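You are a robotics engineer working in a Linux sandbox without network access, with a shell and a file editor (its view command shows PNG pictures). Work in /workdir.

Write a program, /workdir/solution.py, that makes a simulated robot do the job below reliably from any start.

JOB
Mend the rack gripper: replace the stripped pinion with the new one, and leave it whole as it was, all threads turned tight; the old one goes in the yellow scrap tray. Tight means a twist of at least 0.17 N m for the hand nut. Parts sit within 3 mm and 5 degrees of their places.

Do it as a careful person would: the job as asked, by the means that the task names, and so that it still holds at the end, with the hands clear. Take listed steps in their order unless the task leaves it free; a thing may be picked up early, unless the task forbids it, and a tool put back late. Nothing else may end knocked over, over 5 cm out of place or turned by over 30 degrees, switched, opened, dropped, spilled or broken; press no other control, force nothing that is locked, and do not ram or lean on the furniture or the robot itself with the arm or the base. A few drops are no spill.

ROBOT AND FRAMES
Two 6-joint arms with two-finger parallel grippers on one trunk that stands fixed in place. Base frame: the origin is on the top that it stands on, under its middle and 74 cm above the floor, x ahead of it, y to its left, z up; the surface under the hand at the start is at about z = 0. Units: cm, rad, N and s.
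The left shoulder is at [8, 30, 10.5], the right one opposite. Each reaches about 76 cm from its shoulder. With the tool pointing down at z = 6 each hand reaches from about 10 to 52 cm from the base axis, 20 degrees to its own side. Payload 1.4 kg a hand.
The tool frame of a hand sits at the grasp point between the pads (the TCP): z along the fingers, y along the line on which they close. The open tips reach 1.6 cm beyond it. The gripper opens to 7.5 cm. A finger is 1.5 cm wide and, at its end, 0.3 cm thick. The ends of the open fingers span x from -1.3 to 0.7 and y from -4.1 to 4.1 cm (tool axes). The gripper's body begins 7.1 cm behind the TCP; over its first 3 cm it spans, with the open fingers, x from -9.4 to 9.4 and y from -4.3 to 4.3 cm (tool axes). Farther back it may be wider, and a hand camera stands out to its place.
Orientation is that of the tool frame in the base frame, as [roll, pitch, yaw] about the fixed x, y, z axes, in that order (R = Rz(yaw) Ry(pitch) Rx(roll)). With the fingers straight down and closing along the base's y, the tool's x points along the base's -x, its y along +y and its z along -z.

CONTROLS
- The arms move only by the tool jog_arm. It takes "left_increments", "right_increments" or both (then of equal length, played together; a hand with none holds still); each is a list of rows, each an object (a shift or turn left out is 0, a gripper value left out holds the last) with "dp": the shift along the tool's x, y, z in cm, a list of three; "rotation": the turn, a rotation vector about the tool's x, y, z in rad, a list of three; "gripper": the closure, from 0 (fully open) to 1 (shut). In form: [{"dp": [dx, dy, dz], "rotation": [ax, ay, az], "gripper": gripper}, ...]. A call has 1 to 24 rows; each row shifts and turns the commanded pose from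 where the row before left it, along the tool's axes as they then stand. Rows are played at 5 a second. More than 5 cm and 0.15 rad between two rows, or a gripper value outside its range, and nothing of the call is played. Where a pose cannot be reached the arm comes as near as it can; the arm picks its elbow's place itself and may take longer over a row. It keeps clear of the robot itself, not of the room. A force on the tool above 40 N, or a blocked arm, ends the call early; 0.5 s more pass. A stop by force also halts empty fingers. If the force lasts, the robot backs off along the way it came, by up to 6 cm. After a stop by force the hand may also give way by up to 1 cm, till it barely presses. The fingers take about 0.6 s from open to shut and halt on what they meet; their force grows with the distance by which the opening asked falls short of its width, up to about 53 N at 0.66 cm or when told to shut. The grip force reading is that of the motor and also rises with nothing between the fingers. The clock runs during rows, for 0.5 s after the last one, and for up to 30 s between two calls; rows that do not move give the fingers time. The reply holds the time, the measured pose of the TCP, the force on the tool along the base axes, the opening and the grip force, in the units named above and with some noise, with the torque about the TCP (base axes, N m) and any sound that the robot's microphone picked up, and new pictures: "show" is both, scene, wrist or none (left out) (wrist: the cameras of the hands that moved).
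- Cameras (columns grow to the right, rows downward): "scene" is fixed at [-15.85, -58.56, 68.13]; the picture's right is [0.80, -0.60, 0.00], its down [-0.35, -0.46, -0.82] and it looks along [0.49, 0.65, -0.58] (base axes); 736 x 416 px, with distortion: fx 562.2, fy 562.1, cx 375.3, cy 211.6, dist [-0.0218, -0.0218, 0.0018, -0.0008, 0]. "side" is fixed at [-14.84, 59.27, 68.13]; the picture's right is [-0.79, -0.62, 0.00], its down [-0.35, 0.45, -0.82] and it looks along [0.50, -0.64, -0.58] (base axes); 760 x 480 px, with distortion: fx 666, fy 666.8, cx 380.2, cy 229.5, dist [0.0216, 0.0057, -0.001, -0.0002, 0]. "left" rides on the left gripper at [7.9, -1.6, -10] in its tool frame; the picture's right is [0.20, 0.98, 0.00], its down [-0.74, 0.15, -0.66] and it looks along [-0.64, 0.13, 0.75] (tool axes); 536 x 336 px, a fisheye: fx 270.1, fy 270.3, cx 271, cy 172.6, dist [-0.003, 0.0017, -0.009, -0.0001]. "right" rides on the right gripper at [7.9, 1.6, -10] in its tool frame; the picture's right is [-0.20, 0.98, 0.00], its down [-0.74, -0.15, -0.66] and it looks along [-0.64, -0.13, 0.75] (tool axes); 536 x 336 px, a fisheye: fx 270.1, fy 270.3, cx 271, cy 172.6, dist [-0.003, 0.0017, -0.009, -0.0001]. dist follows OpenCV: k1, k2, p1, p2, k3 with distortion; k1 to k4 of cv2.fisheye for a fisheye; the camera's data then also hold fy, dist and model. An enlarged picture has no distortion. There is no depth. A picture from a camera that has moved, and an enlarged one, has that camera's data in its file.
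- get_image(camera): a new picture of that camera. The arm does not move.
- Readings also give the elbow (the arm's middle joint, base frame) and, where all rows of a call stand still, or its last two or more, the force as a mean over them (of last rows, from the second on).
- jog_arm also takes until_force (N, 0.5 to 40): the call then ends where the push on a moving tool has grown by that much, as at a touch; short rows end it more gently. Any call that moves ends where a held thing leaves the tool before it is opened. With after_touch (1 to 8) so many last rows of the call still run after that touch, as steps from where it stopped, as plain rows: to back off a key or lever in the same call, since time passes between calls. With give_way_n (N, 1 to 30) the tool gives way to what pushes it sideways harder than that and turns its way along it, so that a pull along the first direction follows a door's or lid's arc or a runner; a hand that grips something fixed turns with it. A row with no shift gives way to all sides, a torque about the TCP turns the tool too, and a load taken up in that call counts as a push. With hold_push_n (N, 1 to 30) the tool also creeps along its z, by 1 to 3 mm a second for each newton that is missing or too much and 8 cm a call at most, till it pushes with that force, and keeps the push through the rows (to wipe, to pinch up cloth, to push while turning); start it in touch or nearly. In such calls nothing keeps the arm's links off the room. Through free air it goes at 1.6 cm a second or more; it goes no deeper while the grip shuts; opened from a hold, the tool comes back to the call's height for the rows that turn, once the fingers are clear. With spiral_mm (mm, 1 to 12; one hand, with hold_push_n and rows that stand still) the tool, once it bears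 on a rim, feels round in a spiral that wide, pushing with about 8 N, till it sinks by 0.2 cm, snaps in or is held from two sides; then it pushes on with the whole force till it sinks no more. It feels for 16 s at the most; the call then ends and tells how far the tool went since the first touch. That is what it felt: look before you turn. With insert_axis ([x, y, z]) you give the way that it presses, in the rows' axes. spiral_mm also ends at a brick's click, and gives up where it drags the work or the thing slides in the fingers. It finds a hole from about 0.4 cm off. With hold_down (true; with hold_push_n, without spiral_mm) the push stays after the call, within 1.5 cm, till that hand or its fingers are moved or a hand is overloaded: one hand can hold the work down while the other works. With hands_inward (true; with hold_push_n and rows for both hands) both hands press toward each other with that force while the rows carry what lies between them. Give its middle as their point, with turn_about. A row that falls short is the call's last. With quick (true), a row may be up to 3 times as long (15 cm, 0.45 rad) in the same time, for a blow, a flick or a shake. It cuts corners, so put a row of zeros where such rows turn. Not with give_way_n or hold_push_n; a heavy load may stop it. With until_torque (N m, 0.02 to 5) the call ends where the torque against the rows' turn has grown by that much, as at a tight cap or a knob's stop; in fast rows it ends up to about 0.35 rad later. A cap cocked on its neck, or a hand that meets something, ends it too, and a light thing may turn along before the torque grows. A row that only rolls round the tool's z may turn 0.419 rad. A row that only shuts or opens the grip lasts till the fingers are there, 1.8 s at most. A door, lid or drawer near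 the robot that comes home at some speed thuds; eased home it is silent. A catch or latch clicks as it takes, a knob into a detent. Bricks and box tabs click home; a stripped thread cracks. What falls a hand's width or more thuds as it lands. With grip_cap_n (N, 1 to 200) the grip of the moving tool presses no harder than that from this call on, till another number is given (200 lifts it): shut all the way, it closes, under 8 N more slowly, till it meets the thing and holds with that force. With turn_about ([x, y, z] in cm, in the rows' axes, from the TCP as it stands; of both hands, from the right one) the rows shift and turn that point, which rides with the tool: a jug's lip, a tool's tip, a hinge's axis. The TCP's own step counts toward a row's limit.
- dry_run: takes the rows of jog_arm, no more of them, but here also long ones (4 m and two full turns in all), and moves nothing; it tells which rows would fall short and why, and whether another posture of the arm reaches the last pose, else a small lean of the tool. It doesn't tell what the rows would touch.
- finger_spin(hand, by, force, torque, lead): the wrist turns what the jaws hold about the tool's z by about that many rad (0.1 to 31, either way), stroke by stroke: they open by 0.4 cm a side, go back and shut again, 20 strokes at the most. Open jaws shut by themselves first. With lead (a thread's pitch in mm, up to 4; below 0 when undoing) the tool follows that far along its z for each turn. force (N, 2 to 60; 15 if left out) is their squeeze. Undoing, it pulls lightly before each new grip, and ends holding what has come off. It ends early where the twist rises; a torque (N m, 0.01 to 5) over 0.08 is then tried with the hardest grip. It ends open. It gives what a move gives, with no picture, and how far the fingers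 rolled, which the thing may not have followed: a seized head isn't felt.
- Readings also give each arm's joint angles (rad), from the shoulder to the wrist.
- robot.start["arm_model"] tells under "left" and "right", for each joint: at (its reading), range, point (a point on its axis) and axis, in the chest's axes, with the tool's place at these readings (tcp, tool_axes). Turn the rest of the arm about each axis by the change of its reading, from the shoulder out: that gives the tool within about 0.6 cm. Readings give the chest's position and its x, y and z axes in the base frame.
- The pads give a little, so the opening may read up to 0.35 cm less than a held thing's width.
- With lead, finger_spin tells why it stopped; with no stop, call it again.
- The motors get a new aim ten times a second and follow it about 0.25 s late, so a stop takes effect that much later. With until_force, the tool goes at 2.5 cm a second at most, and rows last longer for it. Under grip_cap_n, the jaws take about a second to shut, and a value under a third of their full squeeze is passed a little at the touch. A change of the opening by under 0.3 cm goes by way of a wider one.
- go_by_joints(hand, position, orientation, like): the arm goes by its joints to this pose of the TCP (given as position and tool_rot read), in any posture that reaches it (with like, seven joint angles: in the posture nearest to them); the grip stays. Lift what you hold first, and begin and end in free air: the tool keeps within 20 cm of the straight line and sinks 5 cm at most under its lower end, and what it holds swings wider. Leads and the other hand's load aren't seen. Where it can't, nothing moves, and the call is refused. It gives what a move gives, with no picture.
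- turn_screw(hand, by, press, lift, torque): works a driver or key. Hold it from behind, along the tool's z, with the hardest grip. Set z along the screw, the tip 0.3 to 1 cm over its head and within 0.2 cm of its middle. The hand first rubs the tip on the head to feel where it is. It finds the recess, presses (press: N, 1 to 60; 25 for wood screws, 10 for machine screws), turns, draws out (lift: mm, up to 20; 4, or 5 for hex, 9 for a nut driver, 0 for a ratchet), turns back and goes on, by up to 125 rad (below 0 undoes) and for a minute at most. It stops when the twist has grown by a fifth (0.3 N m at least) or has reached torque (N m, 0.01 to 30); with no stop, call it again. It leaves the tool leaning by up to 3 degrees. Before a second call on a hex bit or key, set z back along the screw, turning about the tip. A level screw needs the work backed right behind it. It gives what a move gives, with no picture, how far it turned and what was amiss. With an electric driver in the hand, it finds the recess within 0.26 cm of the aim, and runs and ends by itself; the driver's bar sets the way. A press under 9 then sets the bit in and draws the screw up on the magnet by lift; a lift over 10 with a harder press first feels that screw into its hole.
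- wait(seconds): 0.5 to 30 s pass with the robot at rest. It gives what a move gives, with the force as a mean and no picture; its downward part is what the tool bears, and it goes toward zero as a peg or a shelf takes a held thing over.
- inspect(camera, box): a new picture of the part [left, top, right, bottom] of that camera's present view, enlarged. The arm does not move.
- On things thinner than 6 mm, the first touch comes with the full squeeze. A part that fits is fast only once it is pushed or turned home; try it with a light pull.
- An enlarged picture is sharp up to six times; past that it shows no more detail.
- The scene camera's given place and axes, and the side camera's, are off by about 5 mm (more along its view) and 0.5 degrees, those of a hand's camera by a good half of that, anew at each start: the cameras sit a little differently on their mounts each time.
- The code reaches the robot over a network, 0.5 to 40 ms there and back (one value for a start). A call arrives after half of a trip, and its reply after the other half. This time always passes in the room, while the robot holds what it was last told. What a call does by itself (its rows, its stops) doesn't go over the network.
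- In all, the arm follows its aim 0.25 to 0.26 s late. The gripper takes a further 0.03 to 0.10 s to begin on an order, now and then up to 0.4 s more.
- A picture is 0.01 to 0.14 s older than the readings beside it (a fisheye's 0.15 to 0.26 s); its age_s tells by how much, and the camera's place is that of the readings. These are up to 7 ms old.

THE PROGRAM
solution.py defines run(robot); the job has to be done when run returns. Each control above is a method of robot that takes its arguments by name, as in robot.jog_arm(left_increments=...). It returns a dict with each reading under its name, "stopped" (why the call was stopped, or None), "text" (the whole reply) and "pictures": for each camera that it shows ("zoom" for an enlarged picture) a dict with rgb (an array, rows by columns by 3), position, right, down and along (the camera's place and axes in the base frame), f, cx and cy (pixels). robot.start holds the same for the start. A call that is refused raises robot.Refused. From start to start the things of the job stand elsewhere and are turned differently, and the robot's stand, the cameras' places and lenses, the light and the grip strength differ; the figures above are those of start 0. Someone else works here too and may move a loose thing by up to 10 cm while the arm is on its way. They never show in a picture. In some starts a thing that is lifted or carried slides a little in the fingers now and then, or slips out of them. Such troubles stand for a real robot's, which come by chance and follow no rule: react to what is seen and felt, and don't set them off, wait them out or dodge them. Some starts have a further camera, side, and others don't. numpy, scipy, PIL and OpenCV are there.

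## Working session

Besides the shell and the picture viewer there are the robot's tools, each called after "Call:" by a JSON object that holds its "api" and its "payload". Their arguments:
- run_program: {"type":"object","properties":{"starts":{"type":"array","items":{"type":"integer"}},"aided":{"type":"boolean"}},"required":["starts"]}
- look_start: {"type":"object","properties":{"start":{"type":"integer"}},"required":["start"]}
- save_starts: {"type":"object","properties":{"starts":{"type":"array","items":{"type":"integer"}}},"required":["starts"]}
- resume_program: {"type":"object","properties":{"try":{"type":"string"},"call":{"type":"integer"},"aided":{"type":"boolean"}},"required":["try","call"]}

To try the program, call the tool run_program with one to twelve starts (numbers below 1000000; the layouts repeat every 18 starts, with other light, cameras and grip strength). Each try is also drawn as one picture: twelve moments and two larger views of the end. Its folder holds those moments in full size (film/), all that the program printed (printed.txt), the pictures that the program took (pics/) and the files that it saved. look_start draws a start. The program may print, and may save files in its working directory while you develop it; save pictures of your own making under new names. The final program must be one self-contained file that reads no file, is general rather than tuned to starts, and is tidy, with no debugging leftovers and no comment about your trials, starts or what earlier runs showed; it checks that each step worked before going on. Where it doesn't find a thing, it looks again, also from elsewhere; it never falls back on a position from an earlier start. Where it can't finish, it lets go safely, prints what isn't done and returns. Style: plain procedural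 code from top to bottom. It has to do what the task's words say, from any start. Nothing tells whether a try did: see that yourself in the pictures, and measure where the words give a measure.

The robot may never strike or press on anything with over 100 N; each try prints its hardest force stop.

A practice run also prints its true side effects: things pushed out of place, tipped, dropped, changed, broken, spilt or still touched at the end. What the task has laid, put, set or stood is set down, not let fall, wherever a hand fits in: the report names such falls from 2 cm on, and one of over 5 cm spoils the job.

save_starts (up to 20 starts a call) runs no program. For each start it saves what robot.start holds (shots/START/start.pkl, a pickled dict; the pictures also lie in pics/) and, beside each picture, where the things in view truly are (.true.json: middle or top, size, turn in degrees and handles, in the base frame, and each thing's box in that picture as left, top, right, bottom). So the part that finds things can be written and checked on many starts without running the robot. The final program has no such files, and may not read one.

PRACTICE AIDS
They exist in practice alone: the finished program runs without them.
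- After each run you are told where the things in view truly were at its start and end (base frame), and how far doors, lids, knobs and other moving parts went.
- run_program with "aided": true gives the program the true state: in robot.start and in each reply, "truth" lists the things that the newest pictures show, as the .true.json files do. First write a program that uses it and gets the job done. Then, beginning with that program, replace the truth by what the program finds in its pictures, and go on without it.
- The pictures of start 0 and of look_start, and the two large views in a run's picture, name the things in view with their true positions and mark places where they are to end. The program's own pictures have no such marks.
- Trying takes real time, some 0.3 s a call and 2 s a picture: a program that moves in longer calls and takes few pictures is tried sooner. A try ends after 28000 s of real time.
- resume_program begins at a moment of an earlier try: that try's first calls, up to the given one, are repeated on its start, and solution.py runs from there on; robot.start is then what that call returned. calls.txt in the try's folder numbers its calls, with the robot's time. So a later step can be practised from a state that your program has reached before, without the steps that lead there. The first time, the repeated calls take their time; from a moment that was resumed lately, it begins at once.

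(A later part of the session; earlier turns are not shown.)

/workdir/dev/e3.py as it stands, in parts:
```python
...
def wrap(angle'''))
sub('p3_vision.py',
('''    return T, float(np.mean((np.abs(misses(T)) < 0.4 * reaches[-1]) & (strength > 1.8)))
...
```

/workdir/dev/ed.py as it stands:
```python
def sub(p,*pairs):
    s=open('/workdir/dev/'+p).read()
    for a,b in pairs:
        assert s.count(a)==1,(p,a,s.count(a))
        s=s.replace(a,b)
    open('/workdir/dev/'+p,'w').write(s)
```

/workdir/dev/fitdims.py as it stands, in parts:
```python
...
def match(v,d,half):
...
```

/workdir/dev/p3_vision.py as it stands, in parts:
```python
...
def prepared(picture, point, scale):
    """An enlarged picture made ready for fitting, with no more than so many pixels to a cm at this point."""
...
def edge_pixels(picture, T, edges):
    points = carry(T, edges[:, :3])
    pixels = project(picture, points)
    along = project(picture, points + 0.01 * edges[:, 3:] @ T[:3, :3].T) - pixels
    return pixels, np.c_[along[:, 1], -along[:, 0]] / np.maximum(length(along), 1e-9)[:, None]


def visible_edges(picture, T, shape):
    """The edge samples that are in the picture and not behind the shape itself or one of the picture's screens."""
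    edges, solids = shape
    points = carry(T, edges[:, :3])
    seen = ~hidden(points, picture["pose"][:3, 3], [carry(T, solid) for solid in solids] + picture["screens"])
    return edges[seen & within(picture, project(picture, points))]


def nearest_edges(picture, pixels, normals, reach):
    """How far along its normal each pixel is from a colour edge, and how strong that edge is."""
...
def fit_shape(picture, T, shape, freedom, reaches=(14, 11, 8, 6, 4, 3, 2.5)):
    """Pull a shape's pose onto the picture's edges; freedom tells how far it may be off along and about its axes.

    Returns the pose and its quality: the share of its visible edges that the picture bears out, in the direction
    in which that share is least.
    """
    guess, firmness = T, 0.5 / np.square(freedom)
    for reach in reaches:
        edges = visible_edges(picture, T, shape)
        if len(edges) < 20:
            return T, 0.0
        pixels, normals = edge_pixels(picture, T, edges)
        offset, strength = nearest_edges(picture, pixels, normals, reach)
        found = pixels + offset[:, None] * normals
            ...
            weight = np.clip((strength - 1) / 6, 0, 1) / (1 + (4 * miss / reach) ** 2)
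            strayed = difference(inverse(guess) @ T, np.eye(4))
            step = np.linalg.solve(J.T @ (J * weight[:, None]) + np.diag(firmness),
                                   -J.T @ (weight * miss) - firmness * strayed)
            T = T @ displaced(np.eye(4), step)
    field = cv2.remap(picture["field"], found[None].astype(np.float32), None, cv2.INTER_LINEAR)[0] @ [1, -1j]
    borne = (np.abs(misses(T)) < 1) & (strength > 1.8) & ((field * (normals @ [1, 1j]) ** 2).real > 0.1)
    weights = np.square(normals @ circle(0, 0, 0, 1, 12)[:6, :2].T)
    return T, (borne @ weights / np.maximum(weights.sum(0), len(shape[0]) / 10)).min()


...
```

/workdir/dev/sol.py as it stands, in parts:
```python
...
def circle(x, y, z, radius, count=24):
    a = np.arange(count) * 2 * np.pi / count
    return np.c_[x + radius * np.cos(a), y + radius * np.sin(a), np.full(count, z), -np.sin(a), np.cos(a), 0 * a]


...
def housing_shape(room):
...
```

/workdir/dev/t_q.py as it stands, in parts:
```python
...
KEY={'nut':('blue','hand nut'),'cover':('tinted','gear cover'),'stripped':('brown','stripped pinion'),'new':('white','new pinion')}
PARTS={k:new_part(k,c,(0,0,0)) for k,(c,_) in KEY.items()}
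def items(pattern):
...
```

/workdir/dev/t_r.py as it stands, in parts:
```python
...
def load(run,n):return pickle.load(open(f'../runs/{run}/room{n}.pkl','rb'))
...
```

```bash
cd /workdir; cat dev/p7_finding.py dev/p8_handling.py
```

```text
# ---------------------------------------------------------------- finding things

def fixed_pictures(robot, room):
    return [(camera, view(robot, room, camera)) for camera in room["cameras"] if camera not in room["arms"]]


def pictures_from_everywhere(robot, room, near):
    """Yields cameras, their pictures and, for a hand's, the place that it looks at: ever more places around near."""
    for x, y, swerve in ((0, 0, 0), (0, 0, 0.4), (0, 13, 0), (0, -13, 0), (-13, 0, 0), (8, 0, 0),
                         (0, 30, 0), (0, -30, 0), (-18, 20, 0), (-18, -20, 0), (0, 0, -0.4)):
        if not swerve:
            yield from ((camera, picture, None) for camera, picture in fixed_pictures(robot, room))
        place = np.array([near[0] + x, near[1] + y, 0])
        arm = min(room["arms"].values(), key=lambda arm: polar(arm, place)[0] - 8 * arm["calibrated"])
        make_ready(robot, room, arm)
        try:
            go_to_look(robot, room, arm, place, swerve)
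        except NoWay:
            continue
        if arm["held"] is None:
            open_clear(robot, room, arm, 7.5)
        yield arm["hand"], view(robot, room, arm["hand"]), place


def find_housing(robot, room):
    before = room["housing"]
    for camera, picture, _ in pictures_from_everywhere(robot, room, before[:2, 3]):
        for score, pose in spot(picture, "red")[:2]:
            if score > 0.1:
                note_housing(room, upright(pose[:3, 3], heading(before) + wrap(heading(pose) - heading(before), np.pi)))
                _, T, quality = fit_housing(robot, room, camera, 2)
                if quality > 0.5:
                    room["housing lost"] = False
                    return note_housing(room, upright(pose[:3, 3], heading(T)))
                note_housing(room, before)
    raise Trouble("the gripper is nowhere to be seen")


def find_tray(robot, room):
    for _, picture, _ in pictures_from_everywhere(robot, room, room["housing"][:2, 3]):
        radius, pose = spot_tray(picture)
        if radius > 3.2:
            room["tray"] = pose
            return
    raise Trouble("the yellow tray is nowhere to be seen")


def recognise(robot, room, camera, picture, part):
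    """Try the places in this picture where the part may stand alone; notes it if one of them bears a closer look."""
    for score, pose in spot(picture, part["colour"]):
        trial = dict(part, pose=pose)
        if score > 0.25 and sight_part(robot, room, camera, trial, 1.2) and lean(trial["pose"]) < 0.2:
            return note_pose(room, part, upright([*trial["pose"][:2, 3], 0], heading(trial["pose"])))
    return False


def find_part(robot, room, part):
    for camera, picture, place in pictures_from_everywhere(robot, room, part["pose"][:2, 3]):
        if recognise(robot, room, camera, picture, part):
            return
        if place is None:
            continue
        if at_housing(room, place, 3):
            take_bearings(robot, room, room["arms"][camera], 1.5)
        places = [(place + [0, 0, 4.5 if at_housing(room, place) else 1], 7)]
        if part["colour"] != "tinted":
            places = [(pose[:3, 3] + [0, 0, 1], 1.2) for score, pose in spot(picture, part["colour"], alone=False)
                      if score > 0.2 and length(pose[:3, 3] - place) < 18]
        if any(search_for(robot, room, camera, part, *where) for where in places):
            return
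    raise Trouble(f"the {part['name']} is nowhere to be seen")


def lies_in_tray(robot, room, arm, part):
    """Tells whether the hand's camera sees the tray's yellow all around the part."""
    picture, ring = view(robot, room, arm["hand"]), np.abs(length(GRID - part["pose"][:2, 3]) - 2.5) < 0.5
    return plan_view(picture, "yellow", 1)[ring].mean() > 2 * plan_view(picture, "table", 1)[ring].mean() + 0.15


def keep_track(robot, room):
    """Note it if someone has moved the tray or the new pinion."""
    for camera, picture in fixed_pictures(robot, room):
        radius, pose = spot_tray(picture)
        if radius > 4.2 and length(pose[:2, 3] - room["tray"][:2, 3]) > 3:
            room["tray"] = pose
        for part in room["parts"]:
            if part["colour"] == "white" and not part["seated"]:
                score, pose = spot(picture, "white")[0]
                if score > 0.75 and length(pose[:2, 3] - part["pose"][:2, 3]) > 3:
                    recognise(robot, room, camera, picture, part)


def make_ready(robot, room, arm):
    for other in room["arms"].values():
        if not other["mounted"]:
            calibrate_camera(robot, room, other)
        elif other is not arm:
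            withdraw(robot, room, other)
    if not arm["calibrated"] and not room["housing lost"]:
        calibrate_arm(robot, room, arm, not any(other["calibrated"] for other in room["arms"].values()))


# ---------------------------------------------------------------- handling parts

def grasp_for(room, arm, part, pose, need=0.4, square=True):
    """The best tool pose for taking a part at this pose; None if the arm has none.

    A grasp that need not be square may lean against the part's axis, and lie off the cover's middle.
    """
    cover, depth = part["colour"] == "tinted", (part["height"] - part["grip"]) / 2
    yaws = (0, np.pi) if cover else YAWS + np.arctan2(pose[2, 1], pose[2, 0] + 1e-6)
    fingers, bottom = hand_points(part["gape"]), carry(pose, part["outline"])[:, 2].min()
    choices = []
    for yaw in yaws:
        middle = pose @ downward([0, 0, part["grip"] + depth], yaw)
        for pitch in [0] if square else np.arange(-20, 20) * np.pi / 20:
            for along in (0, -1.3, 1.3, -2.6, 2.6) if cover and not square else [0]:
                T = middle @ frame([along, 0, 0], turn([0, pitch, 0]))
                if np.pi - lean(T) < MOST_LEAN:
                    sunk = max(bottom + 0.1 - carry(T, fingers + [0, 0, depth - TIP])[:, 2].min(), 0)
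                    if sunk < depth + 0.1:
                        choices.append((6 * abs(pitch) + 0.4 * abs(along) + 4 * sunk + 2 * abs(T[2, 1]),
                                        raised(T @ frame([0, 0, depth - TIP]), sunk)))
    return best_pose(room, arm, choices, part, need)


def free_spot(room, part, arms):
    """A bare place near the housing where each of the arms can set the part down and take it again."""
    H = room["housing"]
    spare = CELL * cv2.distanceTransform(((ground(room, [part]) == 0) & room["bare"]).astype(np.uint8), cv2.DIST_L2, 5)
    spare -= part["radius"]
    costs = length(GRID - H[:2, 3] + [5, 0]) + 15 * np.maximum(2.6 - spare, 0) + 3 * np.maximum(12 - GRID[..., 0], 0)
    for other in room["parts"]:
        if other["colour"] == "white" and other is not part:
            costs += 3 * np.maximum(part["radius"] + 8 - length(GRID - other["pose"][:2, 3]), 0)
    for arm in arms:
        radii = length(GRID - arm["pivots"][0, :2])
        costs += 3 * np.maximum(radii - 34, 0) + 3 * np.maximum(19 - radii, 0)
    for need in (1.6, 0.4):
        left = np.where(spare > 1.2, costs, np.inf)
        for _ in range(15):
            cell = GRID[np.unravel_index(left.argmin(), left.shape)]
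            pose = upright([*cell, 0], heading(H))
            if left.min() < np.inf and all(grasp_for(room, arm, part, pose, need) is not None for arm in arms):
                return pose
            left[length(GRID - cell) < 3] = np.inf
    raise Trouble(f"there is no free place for the {part['name']}")


def approach_housing(robot, room, arm, T):
    """Before the hand comes down to T among the housing's parts, see from above that it still stands there."""
    if T is not None and at_housing(room, T[:3, 3]) and length(meant_pose(arm)[:2, 3] - T[:2, 3]) > 5:
        travel(robot, room, arm, raised(T, max(12.8 - T[2, 3], 0)))
        take_bearings(robot, room, arm, 1.5)


def hover_over(robot, room, arm, part, choose):
    """Bring the open fingers exactly over a part; choose gives the grasp. Returns it, or None if the part is gone."""
    open_clear(robot, room, arm, part["gape"])
    approach_housing(robot, room, arm, choose())
    grasp = choose()
    for attempt in range(7):
        if grasp is None:
            return None
        before, rough = part["pose"], attempt == 0 and not part["seated"]
        clearance = max(1.6 if part["colour"] == "tinted" else 0.7, 2.2 * rough)
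        hover = grasp @ frame([0, 0, carry(inverse(grasp), part_points(part))[:, 2].min() - TIP - clearance])
        arrive(robot, room, arm, hover)
        if at_housing(room, part["pose"][:3, 3]):
            take_bearings(robot, room, arm)
        if not part["seated"] and not sight_part(robot, room, arm["hand"], part, 2.5 if rough else 0.5):
            part["lost"] = True
            return None
        move = part["pose"] @ inverse(before)
        if part["colour"] != "tinted":
            axis = np.cross(before[:3, 2], part["pose"][:3, 2])
            move = frame(part["pose"][:3, 3], turn(axis)) @ frame(-before[:3, 3])
        miss = difference(move @ hover, true_pose(arm))
        alike = before[:3, 2] @ part["pose"][:3, 2] > 0.99
        settled = length(miss[:2]) < 0.1 + 0.03 * attempt and abs(miss[2]) < 0.3 + 0.04 * attempt
        if alike and settled and abs(miss[5]) < 0.025 + 0.005 * attempt and not rough:
            return move @ grasp
        grasp = move @ grasp if attempt and alike and length(miss[:3]) < 1 else choose()
    raise Trouble(f"the hand does not settle over the {part['name']}")


def pick_up(robot, room, arm, part, need, square):
    """Grip a part and lift it clear, unless it is not found where it was or cannot be reached after all."""
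    make_ready(robot, room, arm)
    grasp = hover_over(robot, room, arm, part, lambda: grasp_for(room, arm, part, part["pose"], need, square))
    if grasp is None:
        return
    glide(robot, arm, grasp)
    if held_up(arm) > 0.55:
        part["lost"] = True
        raise Trouble(f"the fingers met something on their way down to the {part['name']}")
    part["squeezed"] = part["width"] - 0.7
    set_opening(robot, arm, part["squeezed"])
    if not -0.25 < arm["opening"] - part["width"] < 0.45:
        part["lost"] = True
        raise Trouble(f"the fingers have no proper hold of the {part['name']}")
    hold = inverse(true_pose(arm)) @ part["pose"]
    aside = carry(hold, [0, 0, (part["grip"] + part["height"]) / 2])[1]
    arm.update(held=part, hold=frame([0, -aside, 0]) @ hold)
    part["seated"] = False
    lowest = part_points(part)[:, 2].min()
    shift_up(robot, arm, max(STUD_TOP + 0.7 - lowest, 0.8) if at_housing(room, part["pose"][:3, 3]) else 0.8)


def held_square(arm):
    return np.pi - lean(arm["hold"]) < 0.15 and abs(arm["hold"][0, 3]) < 0.8


def stance(arm):
    """The frame under the held part, in the tool's, that is level when the part is as upright as the hand can turn it."""
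    hold = arm["hold"]
    axis = np.cross([0, 0, -1], hold[:3, 2])
    R = turn(-max(np.pi - lean(hold) - MOST_LEAN, 0) * axis / (length(axis) + 1e-9)) @ hold[:3, :3]
    points = carry(hold, arm["held"]["outline"]) @ R
    lowest = min(points[:, 2].min(), (hand_points(arm["opening"]) @ R)[:, 2].min())
    return frame(R @ [*points[:, :2].mean(0), lowest], R)


def let_go(robot, arm):
    part = arm["held"]
    shift_up(robot, arm, np.clip(held_up(arm) - 0.05, 0, 1))
    if not part["seated"]:
        part["pose"] = true_pose(arm) @ arm["hold"]
    arm["held"] = None
    set_opening(robot, arm, part["gape"])
    shift_up(robot, arm, max(part_points(part)[:, 2].max() + 0.8 + TIP - meant_pose(arm)[2, 3], 0), 0.8)


def placing_for(room, arm, goal, yaws=YAWS, need=0.4):
    below = inverse(stance(arm))
    tool = best_pose(room, arm, [(0, goal @ upright([0, 0, 0], yaw) @ below) for yaw in yaws], arm["held"], need)
    if tool is None:
        raise Trouble(f"the {arm['hand']} hand cannot bring the {arm['held']['name']} to its place")
    return tool


def touch_down(robot, arm, depth):
    """Go down in steps till the hand no longer follows; tells whether that happened within this depth."""
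    for _ in range(int(depth / 0.5)):
        before = held_up(arm)
        shift_up(robot, arm, -0.5, 0.3)
        if held_up(arm) > max(before + 0.23, 0.35):
            return True
    return False


def set_down(robot, room, arm, goal):
    """Lower the held part till it stands at goal, let it go and see how it lies."""
    part = arm["held"]
    travel(robot, room, arm, raised(placing_for(room, arm, goal), 2.6))
    check_hold(robot, room, arm)
    tool = raised(placing_for(room, arm, goal), 2.6)
    if length(difference(tool, meant_pose(arm))[3:]) > 0.1:
        travel(robot, room, arm, tool)
    shift_up(robot, arm, -0.6, 0.3)
    if not touch_down(robot, arm, 6) or (true_pose(arm) @ stance(arm))[2, 3] > goal[2, 3] + 1.9:
        room["bare"] &= length(GRID - goal[:2, 3]) > part["radius"]
        raise Trouble(f"the {part['name']} does not come to stand where it should")
    let_go(robot, arm)
    if lean(part["pose"]) < 0.6:
        part["pose"] = upright([*part["pose"][:2, 3], part_points(part)[:, 2].min()], heading(part["pose"]))
    part["lost"] = not sight_part(robot, room, arm["hand"], part, 0.8)


def take(robot, room, part, wanted):
    """Get the part squarely into the wanted arm's hand; if need be, by way of the table and the other arm."""
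    arms = sorted(room["arms"].values(), key=lambda arm: arm is not wanted)
    for _ in range(8):
        if part["lost"]:
            find_part(robot, room, part)
        kinds = [(-3, True)] if part["seated"] else [(0.4, True), (0.4, False), (0, False), (-3, False)]
        able = ((arm, *kind) for kind in kinds for arm in arms
                if grasp_for(room, arm, part, part["pose"], *kind) is not None)
        arm, need, square = next(able, (None, 0, False))
        if arm is None:
            part["lost"] = True
            raise Trouble(f"neither hand can get at the {part['name']}")
        pick_up(robot, room, arm, part, need, square)
        if arm["held"]:
            if arm is wanted and held_square(arm):
                return
            set_down(robot, room, arm, free_spot(room, part, [arm, wanted]))
    raise Trouble(f"the {part['name']} cannot be picked up")


def press_home(robot, arm, tool, entries):
    """Lower the held part to the tool pose, pausing where it has entered by a little; tells whether it got there."""
    for height in entries:
        glide(robot, arm, raised(tool, height - 0.55), 0.25)
        if held_up(arm) > 0.35:
            return False
    glide(robot, arm, raised(tool, -0.3), 0.3)
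    return true_pose(arm)[2, 3] < tool[2, 3] + 0.25


def seat(robot, room, arm, place, entries):
    """Put the held part on its pin or studs, at this place in the housing. Its foot meets them at the entries' heights."""
    part, entries = arm["held"], np.subtract(entries, place[2, 3])
    yaws = (0, np.pi) if part["colour"] == "tinted" else YAWS
    approach_housing(robot, room, arm, placing_for(room, arm, room["housing"] @ place, yaws, -3))
    for nudge in ((0, 0, 0), (0, 0, 0), (0.12, 0, 0.04), (-0.12, 0, -0.04), (0, 0.12, 0), (0, -0.12, 0)):
        aimed = place @ upright([*nudge[:2], 0], nudge[2] * (part["colour"] == "white"))
        for attempt in range(5):
            arrive(robot, room, arm, raised(placing_for(room, arm, room["housing"] @ aimed, yaws, -3), entries[0] + 0.5))
            take_bearings(robot, room, arm)
            if not (check_hold(robot, room, arm) and held_square(arm)):
                raise Trouble(f"the {part['name']} does not lie right in the fingers")
            tool = placing_for(room, arm, room["housing"] @ aimed, yaws, -3)
            miss = difference(raised(tool, entries[0] + 0.5), true_pose(arm))
            if length(miss[:2]) < 0.06 + 0.015 * attempt and length(miss[3:]) < 0.02 + 0.005 * attempt:
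                break
        if press_home(robot, arm, tool, entries):
            part.update(pose=room["housing"] @ place, seated=True)
            return
        glide(robot, arm, raised(tool, entries[0] + 0.7))
    raise Trouble(f"the {part['name']} does not go into its place")


def confirm_seat(robot, room, arm, part):
    correct_aim(arm, 0.8)
    take_bearings(robot, room, arm)
    part["lost"] = not sight_part(robot, room, arm["hand"], part, 0.5)
    if part["lost"] or not part["seated"]:
        raise Trouble(f"the {part['name']} does not sit in its place")


def push_rack(robot, room, arm, side, shift, miss):
    """Shut the jaws loosely around the place where a rack's finger belongs, which slides it there."""
    def goal():
        poses = [room["housing"] @ downward([0, side * (FINGER_Y + shift), 8.9 + TIP], yaw) for yaw in (0, np.pi)]
        return min(poses, key=lambda T: abs(wrap(heading(T) - polar(arm, T[:3, 3])[1])))

    gape = 2.6 + 2 * abs(miss)
    open_clear(robot, room, arm, gape)
    for _ in range(2):
        arrive(robot, room, arm, raised(goal(), 1.7))
        take_bearings(robot, room, arm)
    glide(robot, arm, goal())
    if held_up(arm) < 0.55:
        for opening in (1.9, 1.45, gape):
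            set_opening(robot, arm, opening)
    shift_up(robot, arm, 2.2, 0.8)


# ---------------------------------------------------------------- threads

def stroke_ends(arm, place):
    """The yaws between which the hand can turn about this place in one stroke."""
    yaws = polar(arm, place)[1] + np.arange(-2.3, 2.31, 0.08)
    stops = np.flatnonzero([True] + [joints_for(arm, downward(place, yaw), 0.05) is None for yaw in yaws] + [True])
    widest = np.diff(stops).argmax()
    if stops[widest + 1] - stops[widest] < 8:
        raise Trouble(f"the {arm['hand']} hand cannot turn at the stud")
    return yaws[stops[widest]], yaws[stops[widest + 1] - 2]


def hand_yaw(arm):
    here = meant_pose(arm)
    return polar(arm, here[:3, 3])[1] + wrap(heading(here) - polar(arm, here[:3, 3])[1])


def stroke(robot, arm, place, yaw, opening=None, **options):
    """Set the fingers, then turn about the upright line through the place, ending there at this yaw."""
    here, first = meant_pose(arm), hand_yaw(arm)
    shares = np.cumsum(np.r_[0.35, np.ones(int(abs(yaw - first) / 0.36)), 0.35])
    way = [leaning_joints(arm, downward(here[:3, 3] + share * (place - here[:3, 3]), first + share * (yaw - first)))
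           for share in shares / shares[-1]]
    return play(robot, arm, way, opening, **options)


def nut_grasp(nut):
    return nut["pose"][:3, 3] + [0, 0, nut["grip"] + TIP]


def comes_off(robot, arm):
    """Pull lightly on the nut; tells whether it follows."""
    before = true_pose(arm)[2, 3]
    for least in (0.08, 0.45):
        shift_up(robot, arm, 0.55, 0.3)
        if true_pose(arm)[2, 3] - before < least:
            return False
    return True


def get_to_nut(robot, room, arm, nut):
    """Lower the open fingers around a nut on its stud; returns the ends of a stroke."""
    make_ready(robot, room, arm)
    ends = stroke_ends(arm, nut_grasp(nut) + [0, 0, 1.5])
    yaw = np.clip(heading(room["housing"]), ends[0] + 0.2, ends[1] - 0.2)
    glide(robot, arm, hover_over(robot, room, arm, nut, lambda: downward(nut_grasp(nut), yaw)), 0.5)
    if held_up(arm) > 0.55:
        raise Trouble(f"the fingers met something on their way down to the {nut['name']}")
    return ends


def unscrew(robot, room, arm, nut):
    """Turn a nut off its stud; ends holding it above the stud."""
    first, last = get_to_nut(robot, room, arm, nut)
    top = DECK + 0.8 + THREAD_LENGTH
    for _ in range(int(60 / (last - first))):
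        stroke(robot, arm, nut_grasp(nut), first, nut["gape"])
        correct_aim(arm, 0.5)
        nut["pose"] = raised(nut["pose"], min(THREAD_LEAD * (last - first), top - nut["pose"][2, 3]))
        nut["squeezed"] = nut["width"] - 0.7
        stroke(robot, arm, nut_grasp(nut), last, nut["squeezed"])
        if arm["opening"] < nut["width"] - 0.3:
            raise Trouble(f"the fingers have no proper hold of the {nut['name']}")
        if nut["pose"][2, 3] > top - 0.05:
            hold = inverse(true_pose(arm)) @ upright([*true_pose(arm)[:2, 3], nut["pose"][2, 3]])
            if comes_off(robot, arm):
                arm.update(held=nut, hold=hold)
                nut["seated"] = False
                return shift_up(robot, arm, 0.5)
    raise Trouble(f"the {nut['name']} does not come off")


def tighten(robot, arm, nut, first):
    """Turn on in small steps; tells whether the twist on the nut has risen well above what counts as tight."""
    if hand_yaw(arm) < first + 0.8:
        stroke(robot, arm, nut_grasp(nut), first + 1.2, nut["gape"])
        set_opening(robot, arm, 0)
    twists = [0]
    while len(twists) < 10 and twists[-1] < 0.33:
        twists.append(stroke(robot, arm, nut_grasp(nut), hand_yaw(arm) - 0.08)[arm["hand"] + "_moment"][2])
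    return np.convolve(twists, [0.5, 0.5]).max() > 0.27


def screw_on(robot, arm, nut):
    """Turn a nut down its stud till it is tight; the fingers are around it."""
    first, last = stroke_ends(arm, nut_grasp(nut) + [0, 0, 1.5])
    for _ in range(int(70 / (last - first))):
        begin = hand_yaw(arm)
        reply = stroke(robot, arm, nut_grasp(nut) - [0, 0, 0.1], first, nut["width"] - 0.7, until_torque=0.15)
        if arm["opening"] < nut["width"] - 0.3:
            raise Trouble(f"the fingers have no proper hold of the {nut['name']}")
        nut["pose"] = raised(nut["pose"], max(THREAD_LEAD * (hand_yaw(arm) - begin), DECK + 0.8 - nut["pose"][2, 3]))
        if reply["stopped"] and tighten(robot, arm, nut, first):
            return
        stroke(robot, arm, nut_grasp(nut), last, nut["gape"])
        correct_aim(arm, 0.5)
    raise Trouble(f"the {nut['name']} does not get tight")
```

```bash
cd /workdir; cat dev/p9_job.py; cat dev/log.py dev/drive_mix.py dev/build.sh dev/t_q4.py dev/ed.py
```

```text
# ---------------------------------------------------------------- the job

def new_room(start):
    """What is known of the room; until the housing is seen, it is supposed to stand between the arms."""
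    arms = {hand: new_arm(start, hand) for hand in ("left", "right")}
    H = frame(sum(rest_pose(arm)[:3, 3] for arm in arms.values()) * [0.5, 0.5, 0])
    parts = [dict(new_part(name, colour, (x, 0, z)), pose=H @ frame([x, 0, z])) for name, colour, x, z in (
        ("near nut", "blue", -STUD_X, DECK + 0.8), ("far nut", "blue", STUD_X, DECK + 0.8), ("cover", "tinted", 0, DECK),
        ("stripped pinion", "brown", 0, FLOOR), ("new pinion", "white", 0, FLOOR))]
    parts[-1]["lost"] = True
    return {"arms": arms, "housing": H, "housing lost": True, "racks": [0.0, 0.0], "tray": None, "parts": parts,
            "cameras": {name: dict(picture, pose=camera_pose(picture), green=table_colour(picture))
                        for name, picture in start["pictures"].items()},
            "bare": np.zeros(GRID.shape[:2], bool)}


def worker(room):
    return min(room["arms"].values(), key=lambda arm: polar(arm, room["housing"][:3, 3])[0] - 2 * arm["calibrated"])


def look_at_racks(robot, room, arm):
    make_ready(robot, room, arm)
    travel(robot, room, arm, over_housing(room, arm))
    open_clear(robot, room, arm, 7.5)
    measure_racks(room, take_bearings(robot, room, arm, 1.5))


def survey(robot, room):
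    """Calibrate the hand that will work on the housing, and note where the racks stand."""
    arm = worker(room)
    look_at_racks(robot, room, arm)
    view(robot, room, arm["hand"])
    room["rack places"] = list(room["racks"])


def square_racks(robot, room):
    """Slide the racks back if they have crept from where they stood."""
    arm = worker(room)
    for tries in range(6):
        look_at_racks(robot, room, arm)
        misses = np.subtract(room["racks"], room["rack places"])
        k = np.abs(misses).argmax()
        if max(abs(misses[k]), abs(misses[0] - misses[1])) < 0.16 + 0.015 * tries:
            return
        push_rack(robot, room, arm, (1, -1)[k], room["rack places"][k], misses[k])
    raise Trouble("the racks do not go back to their places")


def take_off(robot, room, part):
    """Take a nut or the cover off the housing and set it down on the table."""
    if not at_housing(room, part["pose"][:3, 3], part["radius"] + 1) and part_points(part)[:, 2].max() < part["height"] + 0.7:
        return
    arm = worker(room)
    keep_track(robot, room)
    place = free_spot(room, part, [arm])
    if part["seated"] and part["colour"] == "blue":
        unscrew(robot, room, arm, part)
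    else:
        take(robot, room, part, arm)
    set_down(robot, room, arm, place)


def scrap(robot, room, part):
    keep_track(robot, room)
    arm = worker(room)
    if polar(arm, room["tray"][:3, 3])[0] > 43:
        arm = min(room["arms"].values(), key=lambda arm: polar(arm, room["tray"][:3, 3])[0])
    if length(part["pose"][:2, 3] - room["tray"][:2, 3]) < 9:
        make_ready(robot, room, arm)
        go_to_look(robot, room, arm, part["pose"][:3, 3])
        if lies_in_tray(robot, room, arm, part):
            return
    take(robot, room, part, arm)
    for least in (4.4, 4, 3.4):
        travel(robot, room, arm, raised(placing_for(room, arm, room["tray"]), 7))
        radius, pose = spot_tray(view(robot, room, arm["hand"]))
        if radius < 1.5:
            break
        room["tray"] = pose
        if radius > least:
            set_down(robot, room, arm, pose)
            if part["lost"] or not lies_in_tray(robot, room, arm, part):
                raise Trouble(f"the {part['name']} is not seen in the tray")
            return
    room["tray"] = None
    raise Trouble("the tray is not where it was")


def fit_in(robot, room, part):
    """Put the new pinion on its pin, in mesh with the racks, or the cover on its studs."""
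    if part["seated"]:
        return
    arm = worker(room)
    if part["colour"] == "white":
        square_racks(robot, room)
    take(robot, room, part, arm)
    if part["colour"] == "tinted":
        seat(robot, room, arm, part["place"], (STUD_TOP, FLOOR + 2.4))
    else:
        seat(robot, room, arm, part["place"] @ upright([0, 0, 0], np.mean(room["racks"]) / PITCH_RADIUS), (PIN_TOP, DECK))
    let_go(robot, arm)
    confirm_seat(robot, room, arm, part)


def fit_nut(robot, room, nut):
    arm = worker(room)
    if nut["seated"]:
        get_to_nut(robot, room, arm, nut)
    else:
        take(robot, room, nut, arm)
        seat(robot, room, arm, raised(nut["place"], THREAD_LENGTH), [STUD_TOP])
        arm["held"] = None
    screw_on(robot, arm, nut)
    set_opening(robot, arm, nut["gape"])
    shift_up(robot, arm, 2.5, 0.8)
    confirm_seat(robot, room, arm, nut)
    if nut["pose"][2, 3] > nut["place"][2, 3] + 0.35:
        unscrew(robot, room, arm, nut)
        raise Trouble(f"the {nut['name']} got tight before it reached the cover")


def free_hands(robot, room):
    """Lift the hands straight up from whatever they are at, and set down what they hold."""
    for arm in room["arms"].values():
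        if arm["held"] is None and arm["opening"] < 6:
            set_opening(robot, arm, min(arm["opening"] + 0.8, 6.25))
        if meant_pose(arm)[2, 3] < 12.5:
            shift_up(robot, arm, 13 - meant_pose(arm)[2, 3], 1)
            correct_aim(arm, 0.7)
    for arm in room["arms"].values():
        if arm["held"]:
            set_down(robot, room, arm, free_spot(room, arm["held"], [arm]))


def find_things(robot, room):
    if room["housing lost"]:
        find_housing(robot, room)
    if room["tray"] is None:
        find_tray(robot, room)
    for part in room["parts"]:
        if part["lost"]:
            find_part(robot, room, part)


def clear_hands(robot, room):
    for arm in room["arms"].values():
        withdraw(robot, room, arm)


def attempt(robot, room, step, *arguments):
    """Do a step, and after trouble do it again with free hands; tells whether it was done."""
    for tries in range(10):
        try:
            if tries:
                free_hands(robot, room)
            if step is not clear_hands:
                find_things(robot, room)
            step(robot, room, *arguments)
            return True
        except (Trouble, robot.Refused) as trouble:
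            print("Trouble:", trouble)
    return False


def run(robot):
    room = new_room(robot.start)
    near, far, cover, old, new = room["parts"]
    steps = [("look the gripper over", survey), ("take off the near nut", take_off, near),
             ("take off the far nut", take_off, far), ("take off the cover", take_off, cover),
             ("scrap the stripped pinion", scrap, old), ("fit the new pinion", fit_in, new),
             ("fit the cover", fit_in, cover), ("screw on the far nut", fit_nut, far),
             ("screw on the near nut", fit_nut, near), ("leave the racks as they were", square_racks)]
    while steps and attempt(robot, room, *steps[0][1:]):
        steps.pop(0)
    if steps:
        attempt(robot, room, free_hands)
    if not attempt(robot, room, clear_hands):
        steps.append(("take the hands away",))
    print("Not done: " + ", ".join(step[0] for step in steps) if steps else "Done.")
"""Development logging wrapped round sol's functions."""
from dbg import *
import time,traceback
LOG=open('log.txt','w');T0=time.time();STATE={'n':0,'calls':0,'clock':0,'truth':[]}
def say(*a):
    print('%3d %5.0f'%(STATE['calls'],STATE['clock']),*a,file=LOG,flush=True)
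class Spy:
    def __init__(s,robot,first=0):s.robot=robot;s.start=robot.start;s.Refused=robot.Refused;STATE['calls']=first
    def __getattr__(s,name):
        def f(**k):
            r=getattr(s.robot,name)(**k);STATE['calls']+=1
            STATE['clock']=r.get('clock',STATE['clock']);STATE['reply']=r if 'left_force' in r else STATE.get('reply')
            if r.get('truth'):
                STATE['truth']=r['truth'];now=tr('finger rack')
                if now.count(';') and now!=STATE.get('racks'):say('RACKS',now);STATE['racks']=now
                for n in('leaflet','scrap tray','parts bin','housing','dish'):
                    now=tr(n)
                    if now and now!=STATE.get(n):say('THING',n,now);STATE[n]=now
            if r.get('stopped'):say('STOPPED',r['stopped'])
            for l in r['text'].split('\n'):
                if 'sound' in l or 'hear' in l or 'short' in l:say('TEXT',l)
            return r
        return f
def tr(name=None):
    return '; '.join(f"{t['centre']} y{t['yaw']:.0f} t{t['tilt']}" for t in STATE['truth'] if name in t['name'] and 'centre' in t)
def P(T):return '-' if T is None else f'{T[:3,3]} y{np.degrees(heading(T)):.1f} t{np.degrees(lean(T)):.1f}'
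def key(part):return {'blue':'hand nut','tinted':'gear cover','brown':'stripped','white':'new pinion'}[part['colour']]
def wrapf(name,after=None,before=None):
    f=getattr(sol,name)
    def g(*a,**k):
        b=before(*a,**k) if before else None
        r=f(*a,**k)
        if after:after(r,b,*a,**k)
        return r
    setattr(sol,name,g)
def fs(r,b,picture,guesses,shape,*a,**k):
    STATE['q']=r[1];n=STATE['calls']
    cv2.imwrite('f%03d.jpg'%n,overlay(picture,r[0],shape,k=1),[1,88]);STATE['pic']=picture
    pickle.dump((dict(picture,tones=None,field=None,rgb=picture['rgb'].round().astype('u1')),guesses,r,STATE['truth']),open('f%03d.pkl'%n,'wb'))
def force(arm):
    r=STATE['reply'];h=arm['hand'];return f"F{r[h+'_force']} Mz{r[h+'_moment'][2]} o{r[h+'_opening']} g{r[h+'_grasp_force']}"
def err(arm):return show(difference(true_pose(arm),meant_pose(arm)))
wrapf('find_shape',fs)
wrapf('take_bearings',lambda r,b,robot,room,arm,*a:say('  bearings q%.2f'%STATE['q'],show(difference(true_pose(arm),b)),'err',err(arm)),lambda robot,room,arm,*a:true_pose(arm))
wrapf('calibrate_camera',lambda r,b,robot,room,arm:say('mount q%.2f'%STATE['q'],show(difference(arm['mount'],b))),lambda robot,room,arm:arm['mount'])
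wrapf('calibrate_arm',lambda r,b,robot,room,arm,f:say('calibrated',arm['hand'],'q%.2f'%STATE['q'],P(room['housing']),tr('housing'),arm['offsets']*1000))
wrapf('find_housing',lambda r,b,robot,room:say('housing q%.2f'%STATE['q'],P(room['housing'])))
wrapf('find_tray',lambda r,b,robot,room:say('tray',P(room['tray']),tr('tray')))
wrapf('sight_part',lambda r,b,robot,room,c,part,span:say('  sight',c,part['name'],r,'q%.2f'%STATE['q'],P(part['pose']),'true',tr(key(part))))
wrapf('search_for',lambda r,b,robot,room,c,part,place,span:say('  search',c,part['name'],place,r,'q%.2f'%STATE['q'],P(part['pose']),part['seated'],'true',tr(key(part)),'%.0fs'%(time.time()-b)),lambda *a:time.time())
wrapf('note_pose',lambda r,b,room,part,T,*a:say('    noted',r,P(T),'off place',show(difference(T,room['housing']@part['place']))[:3]) if at_housing(room,T[:3,3]) else None)
wrapf('lies_in_tray',lambda r,b,*a:say('  in tray',r))
wrapf('pick_up',None,lambda robot,room,arm,part,need,square:say('pick_up',arm['hand'],part['name'],need,square))
wrapf('check_hold',lambda r,b,robot,room,arm:say('  hold',r,'q%.2f'%STATE['q'],show(difference(arm['hold'],b)),P(true_pose(arm)@arm['hold']),'true',tr(key(arm['held']))),lambda robot,room,arm:arm['hold'])
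wrapf('fit_shape',lambda r,b,*a,**k:STATE.setdefault('qs',[]).append(round(r[1],2)))
wrapf('measure_racks',lambda r,b,room,p:say('racks',np.array(room['racks']),STATE['qs'][-2:],tr('finger rack')))
wrapf('free_spot',lambda r,b,room,part,arms:say('spot',part['name'],P(r)))
wrapf('glide',lambda r,b,robot,arm,T,*a:say('    glide',arm['hand'],P(T),'err',err(arm),force(arm)))
wrapf('travel',lambda r,b,robot,room,arm,T:say('    travel',arm['hand'],P(T),'err',err(arm)))
wrapf('arrive',lambda r,b,robot,room,arm,T:say('    arrive',arm['hand'],P(T),'err',err(arm)))
wrapf('stroke',lambda r,b,robot,arm,*a,**k:say('    stroke err',err(arm),force(arm),tr('hand nut')))
wrapf('press_home',lambda r,b,*a:say('  press_home',r,tr('pinion'),tr('cover'),tr('rack')))
wrapf('tighten',lambda r,b,*a:say('  tighten',r))
wrapf('spot_tray',lambda r,b,p:(say('  tray spot %.1f'%r[0],P(r[1])),pickle.dump(p,open('t%03d.pkl'%STATE['calls'],'wb'))))
_attempt=sol.attempt
def attempt(robot,room,step,*a):
    STATE['room']=room;STATE['step']=step.__name__+' '+(a[0]['name'] if a else '')
    r=_attempt(robot,room,step,*a);keep(room,STATE['step']);return r
sol.attempt=attempt
def shout(*a):
    print(*a)
    if a[0]=='Trouble:':say('!!!!!',a[1],'| nuts',tr('hand nut'),'| cover',tr('gear cover'),'| old',tr('stripped'),'| new',tr('new pinion'));keep(STATE['room'],'trouble')
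    else:say('END',*a,'| nuts',tr('hand nut'),'| cover',tr('gear cover'),'| old',tr('stripped'),'| new',tr('new pinion'),'| racks',tr('finger rack'),'| H',tr('housing'))
sol.print=shout
def keep(room,name):
    pickle.dump(room,open('room%d.pkl'%STATE['calls'],'wb'));say('=====',name,'real %.0f'%(time.time()-T0))
def restore(robot,run,call):
    room=pickle.load(open(f'/workdir/runs/{run}/room{call}.pkl','rb'))
    for arm in room['arms'].values():note_reply(arm,robot.start) if 'left_position' in robot.start else None
    return Spy(robot,call),room
import sys; sys.path.insert(0,'/workdir/dev')
from log import *
def run(robot):
    spy=Spy(robot)
    if int(robot.start['pictures']['scene']['rgb'].sum())%2 and 'side' in robot.start['pictures']:
        spy.start=dict(robot.start,pictures={k:v for k,v in robot.start['pictures'].items() if k!='side'});print('no side camera')
    try:sol.run(spy)
    except Exception:traceback.print_exc(file=sys.stdout)
#!/bin/bash
cd /workdir/dev; cat p[0-9]_*.py > sol.py; python3 -c "import sol"
from dbg import *
import glob,re,time
hs=housing_shape(dict(racks=[0,0],parts=[]));out=[];rng=np.random.default_rng(1)
for f in sorted(glob.glob('../runs/020_start*/log.txt')+glob.glob('../runs/019_start*/log.txt')):
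    for l in open(f):
        m=re.match(r' *(\d+) +\d+ +(bearings|calibrated|housing).* q(\d.\d\d)',l)
        if m and (float(m.group(3))<.72 or rng.random()<.04):
            pic,g,(T,q),truth=pickle.load(open(f[:-7]+'f%03d.pkl'%int(m.group(1)),'rb'))
            pic=prepared(pic,T[:3,3],1000);t=time.time()
            span=0.6 if len(g)==1 else round(abs(g[0][2,3]-g[-1][2,3])/1.2,1)
            T2,q2=find_shape(pic,g,hs,span,[1.5,1.5,1.5,.06,.06,.1],8)
            out.append((q2,q,span,length(difference(T2,T)[:3]),time.time()-t,f[8:-8],int(m.group(1))))
            if q2<.6:cv2.imwrite('/tmp/h%d.jpg'%(1000*q2),overlay(pic,T2,hs,k=1))
out.sort()
print(len(out),np.percentile([o[0] for o in out],[5,25,50,75]),np.mean([o[4] for o in out]))
for o in out[:14]+[o for o in out[14:] if o[3]>.25]:print('%.2f old %.2f span %.1f moved %.2f %.1fs %s %d'%o)
def sub(p,*pairs):
    s=open('/workdir/dev/'+p).read()
    for a,b in pairs:
        assert s.count(a)==1,(p,a,s.count(a))
        s=s.replace(a,b)
    open('/workdir/dev/'+p,'w').write(s)
```

```bash
cd /workdir/dev; cat t_q.py; cat dbg.py; ls ../runs | tail -30
```

```text
from dbg import *
import glob,re
KEY={'nut':('blue','hand nut'),'cover':('tinted','gear cover'),'stripped':('brown','stripped pinion'),'new':('white','new pinion')}
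PARTS={k:new_part(k,c,(0,0,0)) for k,(c,_) in KEY.items()}
def items(pattern):
    for f in sorted(glob.glob(pattern)):
        held=None
        for l in open(f):
            m=re.match(r' *(\d+) +\d+ +(sight|search) (\w+) (near nut|far nut|cover|stripped|new)',l)
            h=re.match(r' *(\d+) +\d+ +hold \w+ q',l)
            if m:n,kind,cam,k=m.groups();k=k.split()[-1]
            elif h:n,kind,cam,k=h.group(1),'hold','hand',None
            else:continue
            try:pic,g,(T,q),truth=pickle.load(open(f[:-7]+'f%03d.pkl'%int(n),'rb'))
            except Exception:continue
            if k is None:
                c=np.array(re.search(r'true \[(.*?)\]',l).group(1).split(','),float) if 'true [' in l else None
                ks=[kk for kk,(_,nm) in KEY.items() for t in truth if t['name']==nm and c is not None and np.allclose(t['centre'],c)]
                if not ks:continue
                k=ks[0]
            mid=carry(T,[0,0,PARTS[k]['height']/2])
            d=min([length(mid-t['centre']) for t in truth if t['name']==KEY[k][1]]+[99])
            yield dict(f=f[8:-8],n=int(n),kind=kind,cam='fixed' if cam in('scene','side') else 'hand',k=k,pic=pic,T=T,q=q,d=d)
def measures(it):
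    pic=dict(it['pic']);shape=PARTS[it['k']]['shape'];T=it['T']
    pic['tones']=np.sqrt(255*pic['rgb'].astype(np.float32))
    e=visible_edges(pic,T,shape)
    if len(e)<20:return None
    px,nm=edge_pixels(pic,T,e);off,st=nearest_edges(pic,px,nm,2.5)
    fld=cv2.remap(edge_field(pic),(px+off[:,None]*nm)[None].astype(np.float32),None,cv2.INTER_LINEAR)[0]
    ag=(fld@[1,1j]*np.conj((nm@[1,1j])**2)).real
    return dict(off=off,st=st,ag=ag,nm=nm,total=len(shape[0]))
if __name__=='__main__':
    out=[]
    for it in items('../runs/020_start*/log.txt'):
        m=measures(it)
        if m:it.pop('pic');out.append(dict(it,**m))
    pickle.dump(out,open('/tmp/q.pkl','wb'));print(len(out))
import sys,pickle,os; sys.path.insert(0,'/workdir/dev')
import sol
from sol import *
np.set_printoptions(precision=2,suppress=True,linewidth=200)
def show(d): return np.r_[d[:3],np.degrees(d[3:6])]
def overlay(pic,T,shape,im=None,k=2,col=None):
    if im is None: im=cv2.resize(pic['rgb'][:,:,::-1].astype('u1'),None,fx=k,fy=k,interpolation=cv2.INTER_CUBIC)
    e=visible_edges(pic,T,shape)
    if len(e):
        px,n=edge_pixels(pic,T,e);off,s=nearest_edges(pic,px,n,3)
        for u,o,g in zip(px,off,s):cv2.circle(im,(int(u[0]*k+k/2),int(u[1]*k+k/2)),2,col or((0,255,0) if abs(o)<1.2 and g>1.8 else (255,0,255)),-1)
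    return im
def truth(r,names=('hand nut','gear cover','stripped pinion','new pinion','finger rack')):
    return '; '.join(f"{t['name']} {t['centre']} y{t['yaw']} t{t['tilt']}" for t in r.get('truth',[]) if t['name'] in names)
018_start2
018_start5
018_start6
018_start7
018_start8
018_start9
019_start0
019_start10
019_start11
019_start13
019_start14
019_start15
019_start16
019_start17
019_start25
019_start3
019_start5
019_start7
020_start18
020_start19
020_start20
020_start21
020_start24
020_start26
020_start28
020_start29
020_start31
020_start34
020_start35
020_start43
```

```bash
cd /workdir/dev; cat > t_q5.py <<'E'
from t_q import *
def shares(pic,T,shape):
    e=visible_edges(pic,T,shape)
    if len(e)<20:return np.zeros(6)
    px,nm=edge_pixels(pic,T,e);off,st=nearest_edges(pic,px,nm,2.5)
    fld=cv2.remap(pic['field'],(px+off[:,None]*nm)[None].astype(np.float32),None,cv2.INTER_LINEAR)[0]@[1,-1j]
    b=(abs(off)<1)&(st>1.8)&((fld*(nm@[1,1j])**2).real>.1)
    w=np.square(nm@circle(0,0,0,1,12)[:6,:2].T)
    return b@w/np.maximum(w.sum(0),len(shape[0])/10)
if __name__=='__main__':
    rows=[]
    for it in items('../runs/020_start*/log.txt'):
        pic=prepared(it['pic'],it['T'][:3,3],1000);s=shares(pic,it['T'],PARTS[it['k']]['shape'])
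        rows.append((it['k'],it['cam'],it['kind'],it['d'],s.min(),s.mean(),it['f'],it['n']))
    pickle.dump(rows,open('/tmp/q5.pkl','wb'))
    for k in PARTS:
        for cam in('hand','fixed'):
            t=sorted([(round((r[4]+r[5])/2,2),round(r[4],2)) for r in rows if r[0]==k and r[1]==cam and r[3]<3.2])
            f=sorted([(round((r[4]+r[5])/2,2),round(r[4],2)) for r in rows if r[0]==k and r[1]==cam and r[3]>=3.2])
            print(k,cam,len(t),'true',[tuple(map(float,x)) for x in t[:5]],'false',[tuple(map(float,x)) for x in f[-5:]])
E
time python3 t_q5.py
```

```text
nut hand 216 true [(0.75, 0.71), (0.76, 0.7), (0.77, 0.72), (0.77, 0.73), (0.78, 0.72)] false [(0.0, 0.0)]
nut fixed 1 true [(0.82, 0.8)] false []
cover hand 82 true [(0.54, 0.52), (0.59, 0.56), (0.65, 0.61), (0.66, 0.64), (0.66, 0.65)] false [(0.46, 0.13)]
cover fixed 1 true [(0.84, 0.83)] false []
stripped hand 24 true [(0.18, 0.15), (0.29, 0.05), (0.59, 0.57), (0.59, 0.57), (0.61, 0.6)] false [(0.25, 0.19), (0.26, 0.1), (0.27, 0.26), (0.29, 0.15), (0.29, 0.26)]
stripped fixed 0 true [] false [(0.27, 0.26), (0.28, 0.24), (0.28, 0.27), (0.28, 0.27), (0.29, 0.29)]
new hand 84 true [(0.75, 0.74), (0.77, 0.74), (0.82, 0.82), (0.83, 0.82), (0.84, 0.83)] false []
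new fixed 12 true [(0.49, 0.47), (0.8, 0.78), (0.86, 0.84), (0.9, 0.89), (0.9, 0.9)] false [(0.09, 0.07), (0.11, 0.05), (0.13, 0.09)]
real	0m19.253s
user	0m16.691s
sys	0m1.867s
```

```bash
cd /workdir/dev; python3 - <<'E'
from ed import sub
sub('p3_vision.py',
('''    Returns the pose and its quality: the share of its visible edges that the picture bears out, in the direction
    in which that share is least.
''','''    Returns the pose and its quality: the share of its visible edges that the picture bears out, with most weight on
    the direction in which that share is least.
'''),
('''    return T, (borne @ weights / np.maximum(weights.sum(0), len(shape[0]) / 10)).min()
''','''    shares = borne @ weights / np.maximum(weights.sum(0), len(shape[0]) / 10)
    return T, np.sqrt(shares.min() * shares.mean())
'''))
E
bash build.sh
cat > t_q4.py <<'E'
from dbg import *
import glob,re,time
from t_q import PARTS,KEY
from t_q5 import shares
hs0=housing_shape(dict(racks=[0,0],parts=[]));out=[];rng=np.random.default_rng(1)
def shape_for(truth):
    hh=[t for t in truth if 'housing' in t['name']]
    return hs0
def cases():
  for f in sorted(glob.glob('../runs/020_start*/log.txt')+glob.glob('../runs/019_start*/log.txt')):
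    for l in open(f):
        m=re.match(r' *(\d+) +\d+ +(bearings|calibrated|housing).* q(\d.\d\d)',l)
        if m and (float(m.group(3))<.72 or rng.random()<.04):
            pic,g,(T,q),truth=pickle.load(open(f[:-7]+'f%03d.pkl'%int(m.group(1)),'rb'))
            yield f[8:-8],int(m.group(1)),prepared(pic,T[:3,3],1000),g,T,q,truth
if __name__=='__main__':
  for name,n,pic,g,T,q,truth in cases():
    print(truth);break
E
python3 t_q4.py
```

```text
[{'name': 'finger rack', 'centre': [29.7, 6.8, 7.0], 'size': [9.2, 3.2, 5.8], 'yaw': -90.0, 'tilt': 0, 'foot_top_z': [4.1, 9.9]}, {'name': 'finger rack', 'centre': [28.3, 3.2, 7.0], 'size': [9.2, 3.2, 5.8], 'yaw': 90.0, 'tilt': 0, 'foot_top_z': [4.1, 9.9]}, {'name': 'new pinion', 'centre': [31.1, 22.9, 1.2], 'size': [3.1, 3.2, 2.4], 'yaw': -179.0, 'tilt': 0, 'foot_top_z': [0.0, 2.4]}, {'name': 'gear cover', 'centre': [29.0, 5.0, 5.6], 'size': [5.6, 8.8, 0.8], 'yaw': -90.0, 'tilt': 0, 'foot_top_z': [5.2, 6.0]}, {'name': 'hand nut', 'centre': [19.4, 5.0, 0.7], 'size': [2.5, 2.5, 1.3], 'yaw': -71.0, 'tilt': 0, 'foot_top_z': [0.0, 1.3]}, {'name': 'hand nut', 'centre': [19.7, -1.3, 0.7], 'size': [2.5, 2.5, 1.3], 'yaw': -24.0, 'tilt': 0, 'foot_top_z': [0.0, 1.3]}, {'name': 'stripped pinion', 'centre': [29.0, 5.0, 5.3], 'size': [3.1, 3.2, 2.4], 'yaw': -90.0, 'tilt': 0, 'foot_top_z': [4.1, 6.5]}, {'name': 'yellow scrap tray', 'top': [40.2, -21.9, 0.4], 'size': [11.2, 9.2], 'yaw': -51.0}, {'name': 'gripper housing', 'centre': [29.0, 5.0, 3.6], 'size': [17.0, 11.0, 7.2], 'yaw': -90.0, 'tilt': 0, 'foot_top_z': [0.0, 7.2]}, {'name': 'leaflet', 'centre': [49.6, 12.3, 13.3], 'size': [42.0, 19.3, 26.5], 'yaw': -92.0, 'tilt': 0, 'foot_top_z': [0.0, 26.5]}, {'name': 'scrap tray', 'centre': [40.2, -21.9, 1.5], 'size': [12.0, 10.0, 3.0], 'yaw':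 -51.0, 'tilt': 0, 'foot_top_z': [0.0, 3.0]}, {'name': 'parts bin', 'centre': [62.0, -47.0, 6.3], 'size': [15.0, 23.5, 12.5], 'yaw': -94.0, 'tilt': 0, 'foot_top_z': [0.0, 12.5], 'handles': [[50.6, -46.2, 6.5]]}]
```

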